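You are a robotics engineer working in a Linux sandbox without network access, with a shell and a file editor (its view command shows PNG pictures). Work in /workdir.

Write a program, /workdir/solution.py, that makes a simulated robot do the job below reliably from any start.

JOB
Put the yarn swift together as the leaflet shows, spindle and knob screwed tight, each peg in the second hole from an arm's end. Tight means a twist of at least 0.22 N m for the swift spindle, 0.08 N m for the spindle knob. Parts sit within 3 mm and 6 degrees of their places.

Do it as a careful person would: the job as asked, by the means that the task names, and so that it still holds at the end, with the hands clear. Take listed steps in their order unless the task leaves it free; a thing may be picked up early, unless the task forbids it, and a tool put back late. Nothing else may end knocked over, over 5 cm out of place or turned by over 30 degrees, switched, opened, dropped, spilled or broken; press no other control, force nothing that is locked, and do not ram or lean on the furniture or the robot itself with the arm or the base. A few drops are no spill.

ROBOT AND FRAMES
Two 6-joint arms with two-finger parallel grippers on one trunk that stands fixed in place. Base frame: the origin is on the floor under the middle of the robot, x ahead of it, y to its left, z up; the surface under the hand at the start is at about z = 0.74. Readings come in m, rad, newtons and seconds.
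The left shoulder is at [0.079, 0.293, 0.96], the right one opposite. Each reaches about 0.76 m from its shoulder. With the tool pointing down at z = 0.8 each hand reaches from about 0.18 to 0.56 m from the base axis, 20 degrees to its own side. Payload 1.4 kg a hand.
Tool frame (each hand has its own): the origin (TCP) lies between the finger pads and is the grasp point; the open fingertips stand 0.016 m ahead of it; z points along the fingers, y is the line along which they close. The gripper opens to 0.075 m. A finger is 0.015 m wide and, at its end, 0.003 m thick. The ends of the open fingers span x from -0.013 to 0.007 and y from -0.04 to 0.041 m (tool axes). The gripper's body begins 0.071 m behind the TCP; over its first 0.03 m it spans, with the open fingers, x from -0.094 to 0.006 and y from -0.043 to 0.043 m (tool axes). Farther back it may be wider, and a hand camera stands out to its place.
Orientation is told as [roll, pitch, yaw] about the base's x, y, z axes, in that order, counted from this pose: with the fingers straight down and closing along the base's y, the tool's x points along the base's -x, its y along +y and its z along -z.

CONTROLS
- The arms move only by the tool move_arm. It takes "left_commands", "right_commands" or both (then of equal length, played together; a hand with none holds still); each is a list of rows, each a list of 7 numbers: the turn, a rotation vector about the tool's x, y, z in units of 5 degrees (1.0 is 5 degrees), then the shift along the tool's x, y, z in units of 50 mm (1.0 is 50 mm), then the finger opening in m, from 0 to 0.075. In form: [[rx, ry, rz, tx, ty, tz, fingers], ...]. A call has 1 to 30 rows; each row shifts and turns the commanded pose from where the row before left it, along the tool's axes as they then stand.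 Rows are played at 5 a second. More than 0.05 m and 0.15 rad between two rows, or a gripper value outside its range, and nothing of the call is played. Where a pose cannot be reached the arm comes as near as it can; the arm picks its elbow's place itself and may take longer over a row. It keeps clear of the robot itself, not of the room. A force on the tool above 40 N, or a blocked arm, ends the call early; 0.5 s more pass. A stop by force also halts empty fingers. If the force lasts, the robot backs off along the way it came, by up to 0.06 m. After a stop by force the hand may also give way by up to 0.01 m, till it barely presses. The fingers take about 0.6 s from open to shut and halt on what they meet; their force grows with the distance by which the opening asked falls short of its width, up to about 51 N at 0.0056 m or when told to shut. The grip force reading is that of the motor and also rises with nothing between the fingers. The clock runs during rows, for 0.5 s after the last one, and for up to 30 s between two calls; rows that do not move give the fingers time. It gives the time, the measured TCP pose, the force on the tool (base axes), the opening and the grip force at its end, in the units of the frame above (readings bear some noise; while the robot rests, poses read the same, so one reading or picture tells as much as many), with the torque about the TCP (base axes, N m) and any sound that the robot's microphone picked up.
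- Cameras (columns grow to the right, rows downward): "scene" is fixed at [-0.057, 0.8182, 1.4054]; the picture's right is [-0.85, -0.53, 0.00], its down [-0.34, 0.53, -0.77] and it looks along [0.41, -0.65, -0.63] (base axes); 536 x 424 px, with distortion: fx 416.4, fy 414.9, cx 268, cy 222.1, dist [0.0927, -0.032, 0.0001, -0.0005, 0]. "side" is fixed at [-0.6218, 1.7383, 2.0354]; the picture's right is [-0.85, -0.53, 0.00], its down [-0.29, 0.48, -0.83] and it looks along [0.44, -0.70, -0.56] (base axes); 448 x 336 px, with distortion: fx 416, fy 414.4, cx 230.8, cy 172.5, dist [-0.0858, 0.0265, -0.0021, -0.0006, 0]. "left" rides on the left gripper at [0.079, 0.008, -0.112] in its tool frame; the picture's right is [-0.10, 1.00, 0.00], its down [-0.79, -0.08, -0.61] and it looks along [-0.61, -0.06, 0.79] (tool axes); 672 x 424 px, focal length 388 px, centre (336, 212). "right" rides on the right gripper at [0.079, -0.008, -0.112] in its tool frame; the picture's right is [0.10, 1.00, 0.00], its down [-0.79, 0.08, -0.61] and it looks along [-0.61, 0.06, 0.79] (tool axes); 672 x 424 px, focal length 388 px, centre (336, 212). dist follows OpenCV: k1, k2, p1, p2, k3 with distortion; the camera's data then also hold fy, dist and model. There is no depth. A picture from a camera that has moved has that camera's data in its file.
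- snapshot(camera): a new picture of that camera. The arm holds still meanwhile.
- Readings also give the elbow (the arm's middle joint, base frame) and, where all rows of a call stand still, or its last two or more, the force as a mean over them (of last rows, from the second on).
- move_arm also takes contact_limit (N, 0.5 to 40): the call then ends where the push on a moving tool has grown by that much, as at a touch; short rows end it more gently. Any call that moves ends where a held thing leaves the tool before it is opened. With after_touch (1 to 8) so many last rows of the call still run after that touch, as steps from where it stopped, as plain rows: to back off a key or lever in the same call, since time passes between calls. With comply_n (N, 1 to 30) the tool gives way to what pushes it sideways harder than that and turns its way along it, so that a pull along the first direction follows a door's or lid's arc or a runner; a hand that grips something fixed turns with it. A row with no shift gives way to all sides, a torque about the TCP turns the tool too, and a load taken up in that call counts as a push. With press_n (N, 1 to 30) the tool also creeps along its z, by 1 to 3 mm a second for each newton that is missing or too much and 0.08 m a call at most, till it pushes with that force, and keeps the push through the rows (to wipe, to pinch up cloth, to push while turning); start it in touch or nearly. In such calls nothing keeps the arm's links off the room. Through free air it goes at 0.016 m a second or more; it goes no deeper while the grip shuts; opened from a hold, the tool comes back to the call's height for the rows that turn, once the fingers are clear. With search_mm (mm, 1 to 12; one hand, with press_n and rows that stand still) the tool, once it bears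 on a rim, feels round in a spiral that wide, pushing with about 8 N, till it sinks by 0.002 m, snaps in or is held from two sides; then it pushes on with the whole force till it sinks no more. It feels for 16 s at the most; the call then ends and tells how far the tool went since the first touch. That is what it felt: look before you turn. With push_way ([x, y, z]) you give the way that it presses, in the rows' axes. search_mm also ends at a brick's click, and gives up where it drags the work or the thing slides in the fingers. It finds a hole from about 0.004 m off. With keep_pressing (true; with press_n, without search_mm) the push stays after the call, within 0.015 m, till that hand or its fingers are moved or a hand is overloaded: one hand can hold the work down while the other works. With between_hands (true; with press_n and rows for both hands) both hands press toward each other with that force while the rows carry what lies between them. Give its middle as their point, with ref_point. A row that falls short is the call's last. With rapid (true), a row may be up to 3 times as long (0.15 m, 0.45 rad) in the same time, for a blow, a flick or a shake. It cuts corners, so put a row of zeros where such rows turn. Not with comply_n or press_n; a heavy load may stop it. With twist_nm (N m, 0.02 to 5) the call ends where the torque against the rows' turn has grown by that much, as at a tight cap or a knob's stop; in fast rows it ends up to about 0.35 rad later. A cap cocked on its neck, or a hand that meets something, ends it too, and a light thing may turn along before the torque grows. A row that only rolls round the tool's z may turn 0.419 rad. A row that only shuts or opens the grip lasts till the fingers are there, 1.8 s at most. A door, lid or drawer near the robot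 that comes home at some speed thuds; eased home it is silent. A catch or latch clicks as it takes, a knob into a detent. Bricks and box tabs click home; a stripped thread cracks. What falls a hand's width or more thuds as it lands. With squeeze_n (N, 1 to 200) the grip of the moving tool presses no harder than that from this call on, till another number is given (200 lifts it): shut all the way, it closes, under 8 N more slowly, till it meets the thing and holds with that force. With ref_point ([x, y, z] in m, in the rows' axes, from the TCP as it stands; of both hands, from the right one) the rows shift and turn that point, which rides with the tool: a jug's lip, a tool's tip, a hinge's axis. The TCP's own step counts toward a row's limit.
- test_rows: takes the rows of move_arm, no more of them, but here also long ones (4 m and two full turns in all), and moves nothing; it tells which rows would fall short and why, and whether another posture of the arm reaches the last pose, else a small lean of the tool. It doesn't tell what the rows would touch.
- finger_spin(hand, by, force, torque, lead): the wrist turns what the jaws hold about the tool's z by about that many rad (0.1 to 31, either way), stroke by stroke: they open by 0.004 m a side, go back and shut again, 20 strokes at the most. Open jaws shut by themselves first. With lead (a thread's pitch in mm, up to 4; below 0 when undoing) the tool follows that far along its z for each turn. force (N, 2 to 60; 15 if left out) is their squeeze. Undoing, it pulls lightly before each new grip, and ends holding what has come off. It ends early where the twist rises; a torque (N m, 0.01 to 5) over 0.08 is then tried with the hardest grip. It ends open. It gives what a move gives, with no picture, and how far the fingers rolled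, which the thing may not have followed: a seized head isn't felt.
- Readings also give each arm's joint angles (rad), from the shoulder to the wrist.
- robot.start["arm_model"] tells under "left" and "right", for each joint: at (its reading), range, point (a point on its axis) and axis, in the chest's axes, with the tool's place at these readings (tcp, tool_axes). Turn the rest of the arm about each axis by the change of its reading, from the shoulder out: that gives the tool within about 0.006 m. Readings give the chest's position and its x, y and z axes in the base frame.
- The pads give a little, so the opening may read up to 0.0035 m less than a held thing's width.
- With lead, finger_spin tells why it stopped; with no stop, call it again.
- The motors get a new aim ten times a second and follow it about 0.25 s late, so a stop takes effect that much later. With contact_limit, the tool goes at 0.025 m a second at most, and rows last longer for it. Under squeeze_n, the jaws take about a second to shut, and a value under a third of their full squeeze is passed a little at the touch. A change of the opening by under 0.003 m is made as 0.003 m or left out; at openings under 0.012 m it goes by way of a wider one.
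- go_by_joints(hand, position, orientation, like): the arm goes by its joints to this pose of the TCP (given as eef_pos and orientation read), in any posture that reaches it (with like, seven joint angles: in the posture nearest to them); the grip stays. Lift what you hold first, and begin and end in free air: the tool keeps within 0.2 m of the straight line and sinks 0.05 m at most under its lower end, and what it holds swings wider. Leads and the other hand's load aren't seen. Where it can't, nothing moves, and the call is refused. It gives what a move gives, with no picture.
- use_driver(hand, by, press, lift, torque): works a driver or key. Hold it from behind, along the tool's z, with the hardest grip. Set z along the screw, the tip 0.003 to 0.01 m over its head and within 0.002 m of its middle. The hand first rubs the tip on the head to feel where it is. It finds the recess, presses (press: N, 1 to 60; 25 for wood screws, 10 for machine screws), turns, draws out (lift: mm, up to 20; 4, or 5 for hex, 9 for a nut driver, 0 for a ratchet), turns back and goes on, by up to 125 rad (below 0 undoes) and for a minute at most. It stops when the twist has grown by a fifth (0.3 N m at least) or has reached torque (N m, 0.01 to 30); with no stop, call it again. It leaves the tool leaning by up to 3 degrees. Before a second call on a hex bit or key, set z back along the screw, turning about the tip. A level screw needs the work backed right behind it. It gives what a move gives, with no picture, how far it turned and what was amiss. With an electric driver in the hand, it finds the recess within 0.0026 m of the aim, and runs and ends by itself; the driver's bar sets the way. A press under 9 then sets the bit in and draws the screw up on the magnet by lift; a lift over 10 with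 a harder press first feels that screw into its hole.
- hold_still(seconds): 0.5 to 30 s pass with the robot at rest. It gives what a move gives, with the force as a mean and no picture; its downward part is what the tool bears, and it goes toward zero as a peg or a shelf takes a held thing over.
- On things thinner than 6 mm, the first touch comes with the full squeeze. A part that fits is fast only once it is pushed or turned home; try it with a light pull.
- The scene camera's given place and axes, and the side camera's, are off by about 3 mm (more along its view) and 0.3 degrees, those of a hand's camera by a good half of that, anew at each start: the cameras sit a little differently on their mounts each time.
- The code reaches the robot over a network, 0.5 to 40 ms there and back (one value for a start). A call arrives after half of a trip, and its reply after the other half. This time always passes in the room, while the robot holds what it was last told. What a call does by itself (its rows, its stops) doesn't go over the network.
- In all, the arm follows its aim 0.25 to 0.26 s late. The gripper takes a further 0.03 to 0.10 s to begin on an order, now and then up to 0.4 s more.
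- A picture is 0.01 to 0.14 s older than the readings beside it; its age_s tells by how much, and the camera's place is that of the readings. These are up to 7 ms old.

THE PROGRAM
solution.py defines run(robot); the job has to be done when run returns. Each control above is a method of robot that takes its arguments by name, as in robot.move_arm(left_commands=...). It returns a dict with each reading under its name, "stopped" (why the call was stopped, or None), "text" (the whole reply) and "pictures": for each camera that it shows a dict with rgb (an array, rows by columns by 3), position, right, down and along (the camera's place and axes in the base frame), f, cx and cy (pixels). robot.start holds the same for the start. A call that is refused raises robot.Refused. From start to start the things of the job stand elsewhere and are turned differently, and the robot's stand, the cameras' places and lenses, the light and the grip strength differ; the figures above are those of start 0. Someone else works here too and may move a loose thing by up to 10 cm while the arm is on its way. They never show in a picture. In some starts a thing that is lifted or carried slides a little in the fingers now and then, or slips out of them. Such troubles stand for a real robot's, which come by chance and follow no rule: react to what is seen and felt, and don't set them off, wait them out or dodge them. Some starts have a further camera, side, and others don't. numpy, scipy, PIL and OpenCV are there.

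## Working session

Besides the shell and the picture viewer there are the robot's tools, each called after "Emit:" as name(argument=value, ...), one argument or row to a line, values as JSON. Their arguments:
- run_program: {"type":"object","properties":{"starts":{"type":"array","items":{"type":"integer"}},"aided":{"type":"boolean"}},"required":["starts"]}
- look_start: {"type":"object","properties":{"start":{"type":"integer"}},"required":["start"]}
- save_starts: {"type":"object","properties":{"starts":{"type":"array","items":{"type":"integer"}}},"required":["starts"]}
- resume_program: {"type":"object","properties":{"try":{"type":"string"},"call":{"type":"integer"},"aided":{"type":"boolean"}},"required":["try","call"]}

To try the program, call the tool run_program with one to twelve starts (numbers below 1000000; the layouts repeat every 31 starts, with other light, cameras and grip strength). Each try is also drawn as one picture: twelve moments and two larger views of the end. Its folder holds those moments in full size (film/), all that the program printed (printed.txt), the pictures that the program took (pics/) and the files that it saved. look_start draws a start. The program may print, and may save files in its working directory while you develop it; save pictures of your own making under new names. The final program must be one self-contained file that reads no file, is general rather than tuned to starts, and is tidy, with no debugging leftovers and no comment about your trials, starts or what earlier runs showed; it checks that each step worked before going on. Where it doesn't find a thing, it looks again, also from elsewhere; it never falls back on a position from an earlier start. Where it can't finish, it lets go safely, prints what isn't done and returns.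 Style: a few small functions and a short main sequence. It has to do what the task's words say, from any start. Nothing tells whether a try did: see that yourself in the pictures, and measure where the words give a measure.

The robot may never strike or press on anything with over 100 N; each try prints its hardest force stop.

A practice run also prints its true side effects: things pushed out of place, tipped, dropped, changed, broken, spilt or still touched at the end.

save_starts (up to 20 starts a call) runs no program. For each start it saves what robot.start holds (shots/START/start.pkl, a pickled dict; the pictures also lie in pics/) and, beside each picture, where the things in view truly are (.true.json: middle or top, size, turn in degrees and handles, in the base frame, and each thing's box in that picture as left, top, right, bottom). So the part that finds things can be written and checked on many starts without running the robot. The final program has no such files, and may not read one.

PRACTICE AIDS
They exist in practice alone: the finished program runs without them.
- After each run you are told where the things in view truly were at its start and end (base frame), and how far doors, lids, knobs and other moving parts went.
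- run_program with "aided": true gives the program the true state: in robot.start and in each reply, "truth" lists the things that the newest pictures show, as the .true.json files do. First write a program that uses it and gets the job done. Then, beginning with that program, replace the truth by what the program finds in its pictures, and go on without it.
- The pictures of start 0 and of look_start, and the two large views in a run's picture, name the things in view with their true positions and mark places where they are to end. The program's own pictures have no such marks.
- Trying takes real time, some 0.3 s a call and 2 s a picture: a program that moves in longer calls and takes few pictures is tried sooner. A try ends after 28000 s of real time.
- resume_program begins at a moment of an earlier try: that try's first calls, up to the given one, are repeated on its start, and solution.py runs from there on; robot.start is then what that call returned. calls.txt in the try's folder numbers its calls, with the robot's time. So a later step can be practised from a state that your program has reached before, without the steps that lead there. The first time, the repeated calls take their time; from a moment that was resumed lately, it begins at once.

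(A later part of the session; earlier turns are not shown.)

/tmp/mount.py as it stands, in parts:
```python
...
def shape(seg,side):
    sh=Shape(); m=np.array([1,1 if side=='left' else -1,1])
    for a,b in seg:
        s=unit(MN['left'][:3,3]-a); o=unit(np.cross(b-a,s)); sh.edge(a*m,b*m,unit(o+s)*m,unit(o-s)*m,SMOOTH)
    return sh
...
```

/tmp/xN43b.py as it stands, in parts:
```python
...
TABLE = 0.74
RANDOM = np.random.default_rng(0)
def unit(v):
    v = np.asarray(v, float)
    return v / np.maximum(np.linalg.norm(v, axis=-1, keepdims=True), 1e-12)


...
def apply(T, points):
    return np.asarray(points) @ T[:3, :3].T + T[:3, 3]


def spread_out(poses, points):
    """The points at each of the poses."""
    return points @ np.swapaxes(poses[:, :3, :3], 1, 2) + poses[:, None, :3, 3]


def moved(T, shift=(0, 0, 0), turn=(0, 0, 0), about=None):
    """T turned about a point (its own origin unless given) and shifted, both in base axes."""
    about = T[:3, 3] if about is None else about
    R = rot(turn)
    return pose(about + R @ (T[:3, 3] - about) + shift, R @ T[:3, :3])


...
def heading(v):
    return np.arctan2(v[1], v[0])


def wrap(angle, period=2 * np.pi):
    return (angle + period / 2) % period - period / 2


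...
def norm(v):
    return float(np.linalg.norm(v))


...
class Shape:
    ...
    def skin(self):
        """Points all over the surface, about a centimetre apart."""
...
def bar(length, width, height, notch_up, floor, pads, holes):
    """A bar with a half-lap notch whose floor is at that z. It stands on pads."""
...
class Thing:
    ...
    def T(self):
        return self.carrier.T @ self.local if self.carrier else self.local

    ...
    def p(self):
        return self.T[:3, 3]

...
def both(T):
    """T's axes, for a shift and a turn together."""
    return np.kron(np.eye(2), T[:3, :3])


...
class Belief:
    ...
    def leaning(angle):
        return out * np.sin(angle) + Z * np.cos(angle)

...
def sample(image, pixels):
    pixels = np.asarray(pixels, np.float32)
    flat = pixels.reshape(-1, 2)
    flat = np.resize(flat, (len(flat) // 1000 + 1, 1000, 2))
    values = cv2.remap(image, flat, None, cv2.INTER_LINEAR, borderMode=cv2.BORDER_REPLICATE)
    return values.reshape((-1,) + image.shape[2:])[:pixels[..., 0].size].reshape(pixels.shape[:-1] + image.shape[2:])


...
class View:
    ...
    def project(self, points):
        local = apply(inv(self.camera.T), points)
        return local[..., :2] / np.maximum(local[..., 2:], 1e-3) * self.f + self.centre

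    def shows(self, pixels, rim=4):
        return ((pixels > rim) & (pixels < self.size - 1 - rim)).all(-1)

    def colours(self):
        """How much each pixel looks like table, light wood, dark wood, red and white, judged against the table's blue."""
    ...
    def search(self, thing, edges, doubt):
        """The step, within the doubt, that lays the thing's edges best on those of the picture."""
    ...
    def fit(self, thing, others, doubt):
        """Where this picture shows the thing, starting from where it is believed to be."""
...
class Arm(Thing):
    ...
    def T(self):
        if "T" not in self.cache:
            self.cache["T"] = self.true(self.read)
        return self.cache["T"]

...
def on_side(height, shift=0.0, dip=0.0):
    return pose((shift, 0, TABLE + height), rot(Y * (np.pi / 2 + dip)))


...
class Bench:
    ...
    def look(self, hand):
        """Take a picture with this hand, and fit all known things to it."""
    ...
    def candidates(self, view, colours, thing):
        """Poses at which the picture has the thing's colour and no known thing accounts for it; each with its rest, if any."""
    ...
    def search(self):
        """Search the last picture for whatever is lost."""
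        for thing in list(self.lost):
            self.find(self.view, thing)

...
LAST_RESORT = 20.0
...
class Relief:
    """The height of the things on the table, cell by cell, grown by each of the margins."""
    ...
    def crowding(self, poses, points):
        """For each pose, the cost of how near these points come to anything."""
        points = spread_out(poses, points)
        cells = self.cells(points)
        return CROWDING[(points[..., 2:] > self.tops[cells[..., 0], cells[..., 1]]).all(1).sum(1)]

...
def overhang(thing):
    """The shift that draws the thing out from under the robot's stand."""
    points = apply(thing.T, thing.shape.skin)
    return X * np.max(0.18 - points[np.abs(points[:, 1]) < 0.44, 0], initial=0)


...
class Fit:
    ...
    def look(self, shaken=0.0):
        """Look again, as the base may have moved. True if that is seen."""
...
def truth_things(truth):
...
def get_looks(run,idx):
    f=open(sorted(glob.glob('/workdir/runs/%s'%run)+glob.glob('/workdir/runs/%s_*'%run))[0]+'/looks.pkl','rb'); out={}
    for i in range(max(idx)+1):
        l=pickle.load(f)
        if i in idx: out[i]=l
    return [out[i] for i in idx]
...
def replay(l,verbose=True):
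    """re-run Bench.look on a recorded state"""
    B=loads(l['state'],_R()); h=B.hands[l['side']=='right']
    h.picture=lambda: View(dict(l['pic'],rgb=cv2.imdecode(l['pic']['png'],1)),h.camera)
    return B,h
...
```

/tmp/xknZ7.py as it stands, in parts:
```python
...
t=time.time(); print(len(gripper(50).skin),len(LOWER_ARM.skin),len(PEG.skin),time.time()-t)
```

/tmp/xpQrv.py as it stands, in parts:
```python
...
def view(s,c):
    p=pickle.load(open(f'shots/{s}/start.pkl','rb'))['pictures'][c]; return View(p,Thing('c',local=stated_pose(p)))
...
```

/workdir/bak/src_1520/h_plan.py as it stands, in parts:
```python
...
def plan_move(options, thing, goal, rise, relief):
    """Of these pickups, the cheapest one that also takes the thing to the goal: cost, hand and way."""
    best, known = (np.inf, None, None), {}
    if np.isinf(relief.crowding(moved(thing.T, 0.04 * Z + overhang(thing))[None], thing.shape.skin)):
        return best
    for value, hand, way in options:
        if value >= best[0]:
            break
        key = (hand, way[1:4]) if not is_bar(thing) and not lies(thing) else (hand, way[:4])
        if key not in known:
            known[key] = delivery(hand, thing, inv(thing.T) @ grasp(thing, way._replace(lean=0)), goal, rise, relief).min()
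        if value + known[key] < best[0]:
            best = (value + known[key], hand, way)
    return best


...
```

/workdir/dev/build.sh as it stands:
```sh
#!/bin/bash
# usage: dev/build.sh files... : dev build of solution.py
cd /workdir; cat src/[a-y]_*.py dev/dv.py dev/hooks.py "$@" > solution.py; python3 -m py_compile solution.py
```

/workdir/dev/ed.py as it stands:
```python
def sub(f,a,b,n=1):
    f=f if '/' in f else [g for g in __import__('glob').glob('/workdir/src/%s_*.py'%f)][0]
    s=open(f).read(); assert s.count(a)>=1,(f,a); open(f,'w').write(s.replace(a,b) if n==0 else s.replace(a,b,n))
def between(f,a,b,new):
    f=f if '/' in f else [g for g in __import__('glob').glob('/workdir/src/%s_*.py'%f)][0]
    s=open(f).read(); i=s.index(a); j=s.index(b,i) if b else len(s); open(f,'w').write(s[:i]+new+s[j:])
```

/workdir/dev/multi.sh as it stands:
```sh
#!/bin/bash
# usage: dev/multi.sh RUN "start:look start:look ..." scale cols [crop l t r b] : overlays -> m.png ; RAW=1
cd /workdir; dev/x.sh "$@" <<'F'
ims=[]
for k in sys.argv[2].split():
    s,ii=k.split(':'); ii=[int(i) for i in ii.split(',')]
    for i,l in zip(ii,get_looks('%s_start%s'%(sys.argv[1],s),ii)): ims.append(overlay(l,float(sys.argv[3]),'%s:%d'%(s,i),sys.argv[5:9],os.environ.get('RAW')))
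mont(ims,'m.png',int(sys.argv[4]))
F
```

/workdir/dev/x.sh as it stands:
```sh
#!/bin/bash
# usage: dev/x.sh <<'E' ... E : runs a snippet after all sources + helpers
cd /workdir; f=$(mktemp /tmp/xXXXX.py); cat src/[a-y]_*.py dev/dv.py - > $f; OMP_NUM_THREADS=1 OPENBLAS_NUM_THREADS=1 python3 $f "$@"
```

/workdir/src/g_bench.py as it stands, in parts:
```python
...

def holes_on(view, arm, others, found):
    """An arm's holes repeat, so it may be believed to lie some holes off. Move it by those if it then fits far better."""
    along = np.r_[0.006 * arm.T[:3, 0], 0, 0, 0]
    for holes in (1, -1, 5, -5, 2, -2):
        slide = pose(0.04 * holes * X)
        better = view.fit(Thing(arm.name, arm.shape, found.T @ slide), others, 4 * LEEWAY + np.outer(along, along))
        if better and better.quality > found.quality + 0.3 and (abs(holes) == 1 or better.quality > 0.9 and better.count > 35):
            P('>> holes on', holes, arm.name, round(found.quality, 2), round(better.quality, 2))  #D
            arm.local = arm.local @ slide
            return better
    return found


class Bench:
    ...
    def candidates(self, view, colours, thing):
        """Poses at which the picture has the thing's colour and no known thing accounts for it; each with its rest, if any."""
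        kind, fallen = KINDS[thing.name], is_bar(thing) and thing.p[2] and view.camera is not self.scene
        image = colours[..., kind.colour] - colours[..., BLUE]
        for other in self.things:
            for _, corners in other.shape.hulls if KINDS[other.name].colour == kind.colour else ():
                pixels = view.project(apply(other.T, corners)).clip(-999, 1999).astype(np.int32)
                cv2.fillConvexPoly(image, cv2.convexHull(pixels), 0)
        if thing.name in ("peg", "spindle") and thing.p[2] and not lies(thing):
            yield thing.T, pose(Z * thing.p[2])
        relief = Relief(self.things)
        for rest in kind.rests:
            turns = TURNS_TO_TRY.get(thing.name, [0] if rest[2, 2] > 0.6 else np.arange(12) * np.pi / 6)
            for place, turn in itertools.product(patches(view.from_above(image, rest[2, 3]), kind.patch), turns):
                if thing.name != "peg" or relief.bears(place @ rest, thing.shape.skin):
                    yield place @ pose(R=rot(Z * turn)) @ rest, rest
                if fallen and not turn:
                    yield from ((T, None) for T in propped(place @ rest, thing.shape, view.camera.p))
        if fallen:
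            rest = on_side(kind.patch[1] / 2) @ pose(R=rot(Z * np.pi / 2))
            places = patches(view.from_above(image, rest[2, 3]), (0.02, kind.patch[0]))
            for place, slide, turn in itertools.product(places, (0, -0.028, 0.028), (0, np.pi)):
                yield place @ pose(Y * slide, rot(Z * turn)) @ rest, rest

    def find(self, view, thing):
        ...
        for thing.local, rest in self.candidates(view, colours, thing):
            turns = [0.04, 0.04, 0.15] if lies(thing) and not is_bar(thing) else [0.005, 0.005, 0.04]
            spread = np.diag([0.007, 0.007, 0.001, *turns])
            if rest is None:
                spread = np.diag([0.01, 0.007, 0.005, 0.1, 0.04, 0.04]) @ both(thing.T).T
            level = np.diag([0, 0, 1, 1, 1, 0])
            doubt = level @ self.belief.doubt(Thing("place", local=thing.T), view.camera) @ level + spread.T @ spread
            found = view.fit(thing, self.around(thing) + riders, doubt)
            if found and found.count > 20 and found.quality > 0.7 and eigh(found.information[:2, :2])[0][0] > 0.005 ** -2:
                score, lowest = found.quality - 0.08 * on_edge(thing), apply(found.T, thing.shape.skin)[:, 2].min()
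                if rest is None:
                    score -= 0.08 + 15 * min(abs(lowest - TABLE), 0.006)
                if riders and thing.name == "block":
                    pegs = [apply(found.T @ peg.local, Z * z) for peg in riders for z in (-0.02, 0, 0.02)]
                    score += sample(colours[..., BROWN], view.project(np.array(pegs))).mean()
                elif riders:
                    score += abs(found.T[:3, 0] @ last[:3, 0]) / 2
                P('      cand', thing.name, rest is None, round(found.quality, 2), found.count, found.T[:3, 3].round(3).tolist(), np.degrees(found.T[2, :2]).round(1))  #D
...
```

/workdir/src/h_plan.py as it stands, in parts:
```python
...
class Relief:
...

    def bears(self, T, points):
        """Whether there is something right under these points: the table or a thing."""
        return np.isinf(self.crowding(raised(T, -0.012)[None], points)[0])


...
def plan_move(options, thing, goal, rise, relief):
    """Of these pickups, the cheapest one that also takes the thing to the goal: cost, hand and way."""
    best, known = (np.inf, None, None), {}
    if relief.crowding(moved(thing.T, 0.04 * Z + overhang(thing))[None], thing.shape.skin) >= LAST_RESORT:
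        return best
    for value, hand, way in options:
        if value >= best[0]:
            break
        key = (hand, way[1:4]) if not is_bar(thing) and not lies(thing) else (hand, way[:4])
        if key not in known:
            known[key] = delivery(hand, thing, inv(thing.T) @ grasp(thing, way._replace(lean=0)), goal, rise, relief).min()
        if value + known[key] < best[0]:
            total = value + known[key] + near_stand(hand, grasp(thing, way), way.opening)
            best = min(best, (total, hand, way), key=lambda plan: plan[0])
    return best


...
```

```bash
cd /workdir; PYTHONPATH=dev python3 - <<'E'
from ed import *
sub('h','''    if relief.crowding(moved(thing.T, 0.04 * Z + overhang(thing))[None], thing.shape.skin) >= LAST_RESORT:
''','''    if np.isinf(relief.crowding(moved(thing.T, 0.04 * Z + overhang(thing))[None], thing.shape.skin)):
''')
sub('h','''    def bears(self, T, points):
''','''    def beds(self, places, shape):
        """The poses in which a bar comes to rest at these places (x, y, yaw): on the highest line that bears its middle."""
        way, along = np.outer(np.cos(places[:, 2]), X) + np.outer(np.sin(places[:, 2]), Y), np.linspace(-1, 1, 20) * shape.radius
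        cells = self.cells(places[:, None] + 0.96 * along[:, None] * way[:, None])
        ground = self.tops[cells[..., 0], cells[..., 1], 1]
        slopes = (ground[:, None, 10:] - ground[:, :10, None]) / (along[10:] - along[:10, None])
        levels = (ground[:, :10, None] - slopes * along[:10, None]).reshape(-1, 100)
        axis = unit(way + Z * np.take_along_axis(slopes.reshape(-1, 100), levels.argmax(1)[:, None], 1))
        poses = np.tile(np.eye(4), (len(places), 1, 1))
        middle = np.c_[places[:, :2], levels.max(1) + shape.skin[:, 2].max() - 0.002]
        poses[:, :3] = np.stack([axis, np.cross(Z, way), np.cross(axis, np.cross(Z, way)), middle], 2)
        return poses

    def bears(self, T, points):
''')
sub('g','''def holes_on(view, arm, others, found):
''','''def leaning(view, image, relief, bar):
    """The few poses near its last place in which a bar that leans on other things best covers its colour in the image."""
    length, width, top = bar.shape.skin.max(0)
    face = np.array([(x, y, top) for x in np.linspace(-length, length, 16) * 0.97 for y in (-0.5 * width, 0.5 * width)])
    rim = np.vstack([face * [1, 4, 0], face[[0, 1, -2, -1]] * [1.08, 1, 0], face[[0, 1, -2, -1]] * [1.14, 1, 0]])
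    places = np.r_[bar.p[:2], 0] + RANDOM.uniform(-1, 1, (12000, 3)) * [0.14, 0.14, np.pi / 2]
    for size in (1, 0.5, 0):
        poses = relief.beds(places, bar.shape)
        inside, around = (sample(image, pixels) * view.shows(pixels)
                          for pixels in (view.project(spread_out(poses, points)) for points in (face, rim)))
        score, picked = inside.mean(1) - np.maximum(around, -0.3).mean(1), []
        for _ in range(12):
            picked.append(score.argmax())
            score[np.linalg.norm((places - places[picked[-1]]) * [1, 1, 0.3], axis=1) < 0.022] = -9
        places = np.repeat(places[picked], 150, 0) + RANDOM.normal(size=(1800, 3)) * [0.012, 0.012, 0.05] * size
    return poses[picked]


def holes_on(view, arm, others, found):
''')
sub('g','''        if fallen:
            rest = on_side(''','''        if fallen:
            yield from ((T, None) for T in leaning(view, image, relief, thing))
            rest = on_side(''')
E
cat > /tmp/ev.py <<'E'
import time
P=lambda *a:None
for s in sys.argv[1:]:
    log=open('runs/053_start%s/log.txt'%s).read().split('>> DROP')[1]
    import re
    name=log.split()[0]+' arm'
    idx=[int(x) for x in re.findall(r' look (\d+)',log.split('   found '+name)[0])][:int(os.environ.get('N',7))]
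    out=[]
    for i,l in zip(idx,get_looks('053_start'+s,idx)):
        B,h=replay(l); B.look(h); t=B.parts[name]; last=t.p.copy()
        t0=time.time(); B.search(); dt=time.time()-t0
        tr=[u for u in truth_things(l['truth']) if 'arm' in u.name]
        if t in B.lost: out.append('%d:-'%i); continue
        u=min(tr,key=lambda u:norm(u.p-t.p))
        sp=[v for v in truth_things(l['truth']) if 'foot' in v.name]
        off=(B.parts['lower foot'].p-sp[0].p) if sp else 0
        d=(t.p-off-u.p)@t.T[:3,:3]*1000
        out.append('%d:(%.0f,%.0f,%.0f|%.0f p%.0f r%.0f)'%(i,*d,wrap(np.degrees(heading(t.T[:3,0])-heading(u.T[:3,0])),180),*np.degrees(t.T[2,:2])))
    print(s,name,' '.join(out),'%.1fs'%dt)
E
dev/x.sh 1141 1142 1144 1148 1153 1140 1143 1145 1146 1147 1150 1151 < /tmp/ev.py
```

```text
1141 upper arm 98:(-1,-0,0|1 p17 r-0) 99:- 100:(-2,-1,1|1 p-17 r0) 101:(-1,-0,-1|0 p17 r-2) 102:(2,1,-2|0 p-17 r1) 103:- 104:- 2.3s
1142 upper arm 84:(-1,0,-1|-1 p-7 r1) 4.5s
1144 upper arm 78:(0,-0,0|1 p-20 r4) 79:- 80:- 81:(-11,3,9|0 p-22 r3) 82:- 83:(-2,1,6|0 p-22 r6) 84:- 1.8s
1148 upper arm 77:- 78:(-0,3,2|0 p21 r2) 79:(0,3,4|0 p22 r3) 80:- 81:- 82:- 83:- 2.8s
1153 upper arm 80:- 81:- 82:- 83:- 84:(-0,12,13|3 p23 r6) 85:- 86:- 2.8s
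1140 lower arm 67:(2,0,-2|-0 p1 r-0) 6.5s
1143 lower arm 63:(2,-0,-0|-0 p-0 r0) 7.4s
1145 upper arm 81:(-1,0,-0|-0 p0 r-1) 2.8s
1146 lower arm 72:(2,-0,-4|-0 p-5 r-2) 5.0s
1147 upper arm 77:(2,0,-2|0 p7 r7) 78:(2,-2,-2|1 p7 r6) 79:(1,-0,-2|0 p6 r6) 5.7sTraceback (most recent call last):
  File "/tmp/xBXIV.py", line 2520, in <module>
    u=min(tr,key=lambda u:norm(u.p-t.p))
ValueError: min() iterable argument is empty
```

```bash
cd /workdir; cat > /tmp/ev2.py <<'E'
P=lambda *a:None
for arg in sys.argv[1:]:
    s,i=arg.split(':'); l=get_looks('053_start'+s,[int(i)])[0]
    B,h=replay(l); B.look(h); t=B.parts['upper arm']; view=B.view
    tr=[u for u in truth_things(l['truth']) if 'arm' in u.name]
    u=max(tr,key=lambda u:norm(u.p-B.parts['lower arm'].p)); sp=[v for v in truth_things(l['truth']) if 'foot' in v.name]
    off=(B.parts['lower foot'].p-sp[0].p)
    _l=leaning; got=[]
    def leaning(*a):
        r=_l(*a); got.extend(r); return r
    cands=list(B.candidates(view,view.colours(),t)); leaning=_l
    print(arg,'last',((t.p-u.p-off)*1000).round())
    rows=[]
    for k,T in enumerate(got):
        t.local=T
        spread = np.diag([0.01, 0.007, 0.005, 0.1, 0.04, 0.04]) @ both(t.T).T
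        f=view.fit(t,B.around(t),spread.T@spread)
        d=(T[:3,3]-off-u.p)@T[:3,:3]*1000
        rows.append((norm(d),'   %d (%.0f,%.0f,%.0f|%.0f p%.0f)'%(k,*d,wrap(np.degrees(heading(T[:3,0])-heading(u.T[:3,0])),180),np.degrees(T[2,0])),f and 'q%.2f n%d d%s low %.3f'%(f.quality,f.count,((f.T[:3,3]-off-u.p)@T[:3,:3]*1000).round(),apply(f.T,t.shape.skin)[:,2].min())))
    for r in sorted(rows)[:3]: print(*r[1:])
E
dev/x.sh 1153:80 1153:81 1153:82 1153:83 1148:77 1141:99 1144:79 1144:80 < /tmp/ev2.py
```

```text
1153:80 last [12.  9. 33.]
   8 (34,7,25|-7 p-22) q0.09 n213 d[33.  4. 24.] low 0.745
   7 (57,4,25|-6 p-20) q0.09 n238 d[61.  3. 29.] low 0.754
   4 (82,4,26|-5 p-19) q0.11 n239 d[70.  1. 23.] low 0.751
1153:81 last [11.  9. 33.]
   7 (-5,-23,15|-6 p22) q0.86 n314 d[ 2. -4.  3.] low 0.742
   3 (-1,-34,25|33 p0) q0.15 n363 d[  4. -35.  22.] low 0.829
   4 (-32,-28,18|-2 p21) q0.34 n359 d[-38.  -7.   4.] low 0.728
1153:82 last [12.  9. 33.]
   7 (-1,-25,22|58 p-24) q-0.05 n223 d[ 12. -28.  24.] low 0.739
   8 (9,-23,25|25 p0) q0.07 n267 d[ 12. -27.  27.] low 0.834
   11 (9,-24,26|52 p-22) q0.11 n252 d[ 24. -38.  25.] low 0.742
1153:83 last [11.  9. 34.]
   2 (8,24,19|7 p24) q0.70 n202 d[ 2. 21. 16.] low 0.740
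   0 (-15,26,20|3 p22) q0.70 n206 d[ 0. 18. 15.] low 0.742
   4 (-20,36,21|7 p22) q0.64 n203 d[ 1. 26. 20.] low 0.742
1148:77 last [10.  5. 59.]
   9 (11,6,9|-2 p0) q0.26 n308 d[-7.  2.  5.] low 0.802
   3 (27,9,16|-11 p-22) q0.08 n185 d[24.  4. 17.] low 0.749
   5 (33,-2,19|-5 p-22) q-0.01 n237 d[34.  2. 21.] low 0.740
1141:99 last [ 2. 43. 58.]
   5 (25,6,-1|11 p-15) q0.18 n77 d[26. -4.  2.] low 0.731
   9 (25,18,-2|-15 p18) q0.04 n135 d[16. 22. -4.] low 0.731
   4 (15,32,1|-18 p18) q-0.06 n124 d[25. 35.  3.] low 0.737
1144:79 last [ 3.  8. 32.]
   0 (-4,13,12|0 p-23) q0.17 n234 d[-4.  5. 12.] low 0.746
   2 (15,6,11|5 p-21) q0.52 n248 d[2. 2. 5.] low 0.756
   1 (-2,18,13|-5 p-23) q0.24 n231 d[ 7.  7. 13.] low 0.739
1144:80 last [ 3.  8. 32.]
   0 (-7,-8,11|0 p-23) q0.39 n163 d[-9. -2.  7.] low 0.744
   1 (2,-3,15|4 p-23) q0.37 n178 d[-13.  -2.  11.] low 0.746
   8 (6,-6,17|-4 p-16) q0.38 n202 d[ 0. -3. 14.] low 0.776
```

```bash
cd /workdir; PYTHONPATH=dev python3 - <<'E'
from ed import *
sub('h','''        """The poses in which a bar comes to rest at these places (x, y, yaw): on the highest line that bears its middle."""
''','''        """The poses in which a bar comes to rest at these places: on the highest line under it that bears its middle.

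        A place is x, y, a yaw, and the share of their height by which things give way under the bar.
        """
''')
sub('h','''        cells = self.cells(places[:, None] + 0.96 * along[:, None] * way[:, None])
        ground = self.tops[cells[..., 0], cells[..., 1], 1]
''','''        cells = self.cells(places[:, None, :3] + 0.96 * along[:, None] * way[:, None])
        ground = TABLE + (self.tops[cells[..., 0], cells[..., 1], 1] - TABLE) * (1 - places[:, 3:])
''')
sub('g','''    places = np.r_[bar.p[:2], 0] + RANDOM.uniform(-1, 1, (12000, 3)) * [0.14, 0.14, np.pi / 2]
    for size in (1, 0.5, 0):
''','''    places = np.r_[bar.p[:2], 0, 0.15] + RANDOM.uniform(-1, 1, (15000, 4)) * [0.14, 0.14, np.pi / 2, 0.1]
    for size in (1, 0.7, 0.4, 0):
''')
sub('g','''[1, 1, 0.3], axis=1) < 0.022] = -9
        places = np.repeat(places[picked], 150, 0) + RANDOM.normal(size=(1800, 3)) * [0.012, 0.012, 0.05] * size
''','''[1, 1, 0.3, 0], axis=1) < 0.022] = -9
        places = np.repeat(places[picked], 200, 0) + RANDOM.normal(size=(2400, 4)) * [0.012, 0.012, 0.05, 0.01] * size
''')
E
sed -i 's/tr=\[u for u in truth_things(l\[.truth.\]) if .arm. in u.name\]$/&\n        if not tr: continue/' /tmp/ev.py; (N=13 dev/x.sh 1141 1144 < /tmp/ev.py > /tmp/o1 2>&1 & N=13 dev/x.sh 1148 1153 < /tmp/ev.py; wait; cat /tmp/o1)
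```

```text
1148 upper arm 77:- 78:(-0,-0,-0|-1 p21 r2) 79:(-0,1,1|-0 p21 r3) 80:- 81:- 82:- 83:- 84:- 85:- 86:- 87:(-22,137,-69|-40 p-1 r0) 88:- 89:- 2.0s
1153 upper arm 80:- 81:- 82:- 83:- 84:(-1,-0,-0|-1 p20 r7) 85:- 86:- 87:- 88:- 89:- 90:- 91:- 92:- 1.9s
1141 upper arm 98:(1,0,0|1 p-17 r0) 99:- 100:(-1,-0,-0|0 p17 r-1) 101:(-3,-1,-3|0 p16 r-0) 102:(1,1,-1|0 p-17 r1) 103:- 104:- 105:- 106:- 107:- 108:- 109:(-5,-1,-6|-1 p12 r-2) 110:- 1.7s
1144 upper arm 78:(1,-0,0|1 p-20 r4) 79:(2,-1,-1|1 p-20 r3) 80:- 81:(-6,2,5|1 p-21 r3) 82:- 83:(2,1,-2|0 p-20 r4) 84:- 85:- 86:- 87:(-1,-3,6|2 p-22 r6) 88:- 89:- 90:- 1.1s
```

```bash
cd /workdir; dev/x.sh 1153:80 1153:81 1153:82 1153:83 1148:77 1148:80 < /tmp/ev2.py; dev/x.sh <<'E'
P=print
l=get_looks('053_start1148',[87])[0]
for k in range(3):
    B,h=replay(l); P=lambda *a:None; B.look(h); P=print; B.search(); print('-')
E
RAW=1 dev/multi.sh 053 "1153:80,82,83 1148:77,80,87" 0.6 3
```

```text
1153:80 last [12.  9. 33.]
   9 (57,3,18|-6 p-19) q0.09 n236 d[57.  1. 18.] low 0.743
   2 (91,4,17|-6 p-17) q0.12 n238 d[80.  1. 16.] low 0.747
   8 (117,4,15|-5 p-15) q0.07 n290 d[126.  -1.  13.] low 0.742
1153:81 last [11.  9. 33.]
   4 (21,-6,4|35 p0) q0.04 n357 d[26. -3.  5.] low 0.812
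   6 (101,-29,19|62 p-17) q0.09 n168 d[104. -32.  20.] low 0.740
   2 (123,-34,18|48 p-7) q0.20 n204 d[125. -34.  19.] low 0.786
1153:82 last [12.  9. 33.]
   8 (8,-3,5|24 p0) q0.10 n277 d[ 7. -5.  8.] low 0.816
   4 (-14,-1,5|2 p19) q0.92 n241 d[-1.  2. -0.] low 0.741
   9 (-13,-16,12|-2 p21) q0.93 n240 d[-0. -3.  3.] low 0.741
1153:83 last [11.  9. 34.]
   11 (4,-0,7|-3 p21) q1.00 n198 d[-1.  1.  1.] low 0.741
   1 (-2,12,10|1 p21) q0.98 n200 d[-1.  7.  6.] low 0.741
   4 (6,17,12|5 p23) q0.90 n203 d[ 0. 12. 10.] low 0.739
1148:77 last [10.  5. 59.]
   10 (8,-1,-2|-3 p0) q0.21 n222 d[12. -1. -2.] low 0.805
   2 (26,3,9|-8 p-20) q0.08 n193 d[25.  1. 10.] low 0.747
   6 (39,12,13|-11 p-20) q0.08 n205 d[38.  5. 16.] low 0.744
1148:80 last [10.  5. 59.]
   6 (59,1,11|-4 p-18) q0.07 n161 d[57. -2. 10.] low 0.740
   10 (59,15,12|-8 p-19) q0.07 n161 d[58.  3. 11.] low 0.738
   4 (77,-11,9|-1 p-17) q0.07 n171 d[79. -7.  9.] low 0.744
      cand upper arm True 0.9 37 [0.297, 0.216, 0.747] [-2.2 -0.4]
-
      cand upper arm True 0.74 39 [0.298, 0.22, 0.746] [-0.6  0. ]
-
-
```

View /workdir/m.png

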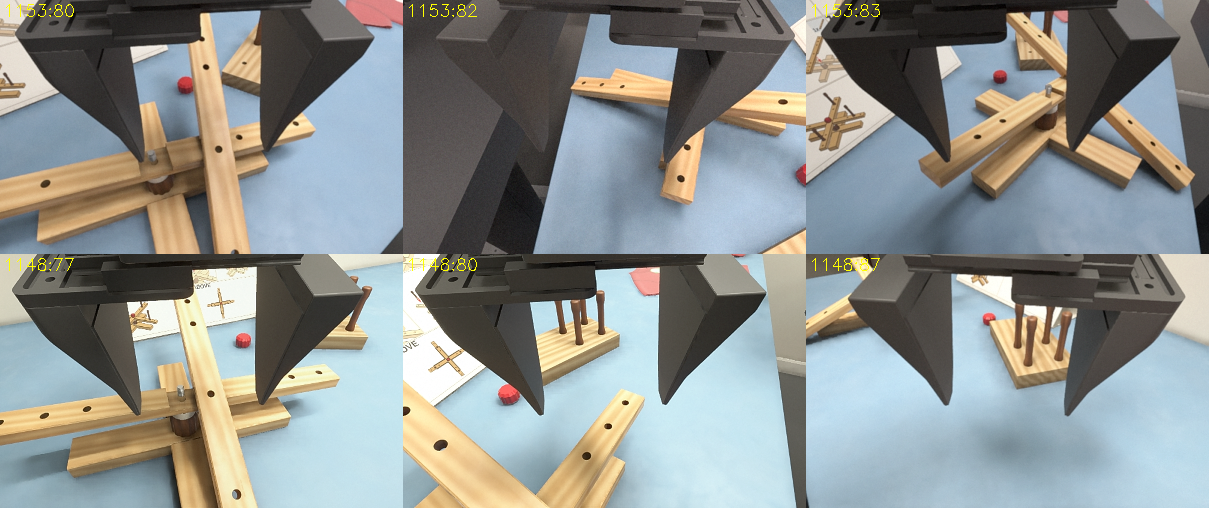

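```bash
cd /workdir; PYTHONPATH=dev python3 - <<'E'
from ed import *
sub('g','''            yield from ((T, None) for T in leaning(view, image, relief, thing))
''','')
sub('g','''        relief = Relief(self.things)
        for rest in kind.rests:
''','''        relief = Relief(self.things)
        if fallen:
            yield from ((T, None) for T in leaning(view, image, relief, thing))
        for rest in kind.rests:
''')
sub('g','''            if found and found.count > 20 and found.quality > 0.7 and eigh(found.information[:2, :2])[0][0] > 0.005 ** -2:
''','''            enough = found and found.count > (60 if rest is None else 20)
            if enough and found.quality > 0.7 and eigh(found.information[:2, :2])[0][0] > 0.005 ** -2:
''')
E
(N=13 dev/x.sh 1141 1144 1142 1140 1143 1145 < /tmp/ev.py > /tmp/o1 2>&1 & N=13 dev/x.sh 1148 1153 1146 1147 1150 1151 < /tmp/ev.py; wait; cat /tmp/o1)
```

```text
1148 upper arm 77:- 78:(-0,-3,-2|-1 p20 r2) 79:(-0,1,1|-0 p21 r3) 80:- 81:- 82:- 83:- 84:- 85:- 86:- 87:- 88:- 89:- 2.0s
1153 upper arm 80:- 81:(-1,2,-1|1 p19 r8) 82:- 83:(-1,-2,-2|-1 p19 r6) 84:(-1,1,1|-0 p20 r7) 85:- 86:- 87:- 88:- 89:- 90:- 91:- 92:- 2.1s
1146 lower arm 72:(2,-0,-3|-0 p-5 r-2) 5.3s
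1147 upper arm 77:(2,-0,-2|0 p7 r6) 78:(3,-3,-3|1 p7 r5) 79:(1,-1,-3|0 p6 r6) 6.1s
1150 upper arm  6.7s
1151 upper arm 78:(-1,2,1|-1 p4 r1) 8.5s
1141 upper arm 98:(1,0,0|1 p-17 r0) 99:- 100:(-1,-0,-0|0 p17 r-1) 101:(-3,-1,-2|0 p17 r-1) 102:(1,1,-1|0 p-17 r1) 103:- 104:- 105:- 106:- 107:- 108:- 109:- 110:- 1.8s
1144 upper arm 78:(1,-0,0|1 p-20 r4) 79:(2,-1,-1|1 p-20 r3) 80:- 81:(-6,2,5|1 p-21 r3) 82:- 83:(2,1,-2|0 p-20 r4) 84:- 85:- 86:- 87:(-1,-3,6|2 p-22 r6) 88:- 89:- 90:- 1.1s
1142 upper arm 84:(-1,0,-1|-1 p-7 r1) 4.9s
1140 lower arm 67:(3,1,-3|-0 p1 r-0) 7.2s
1143 lower arm 63:(2,-0,-0|-0 p-0 r0) 8.6s
1145 upper arm 81:(-1,0,0|-0 p0 r-1) 3.4s
```

```bash
cd /workdir; cp -r src bak/src_054; dev/build.sh dev/drop.py
```

```text
(no output)
```

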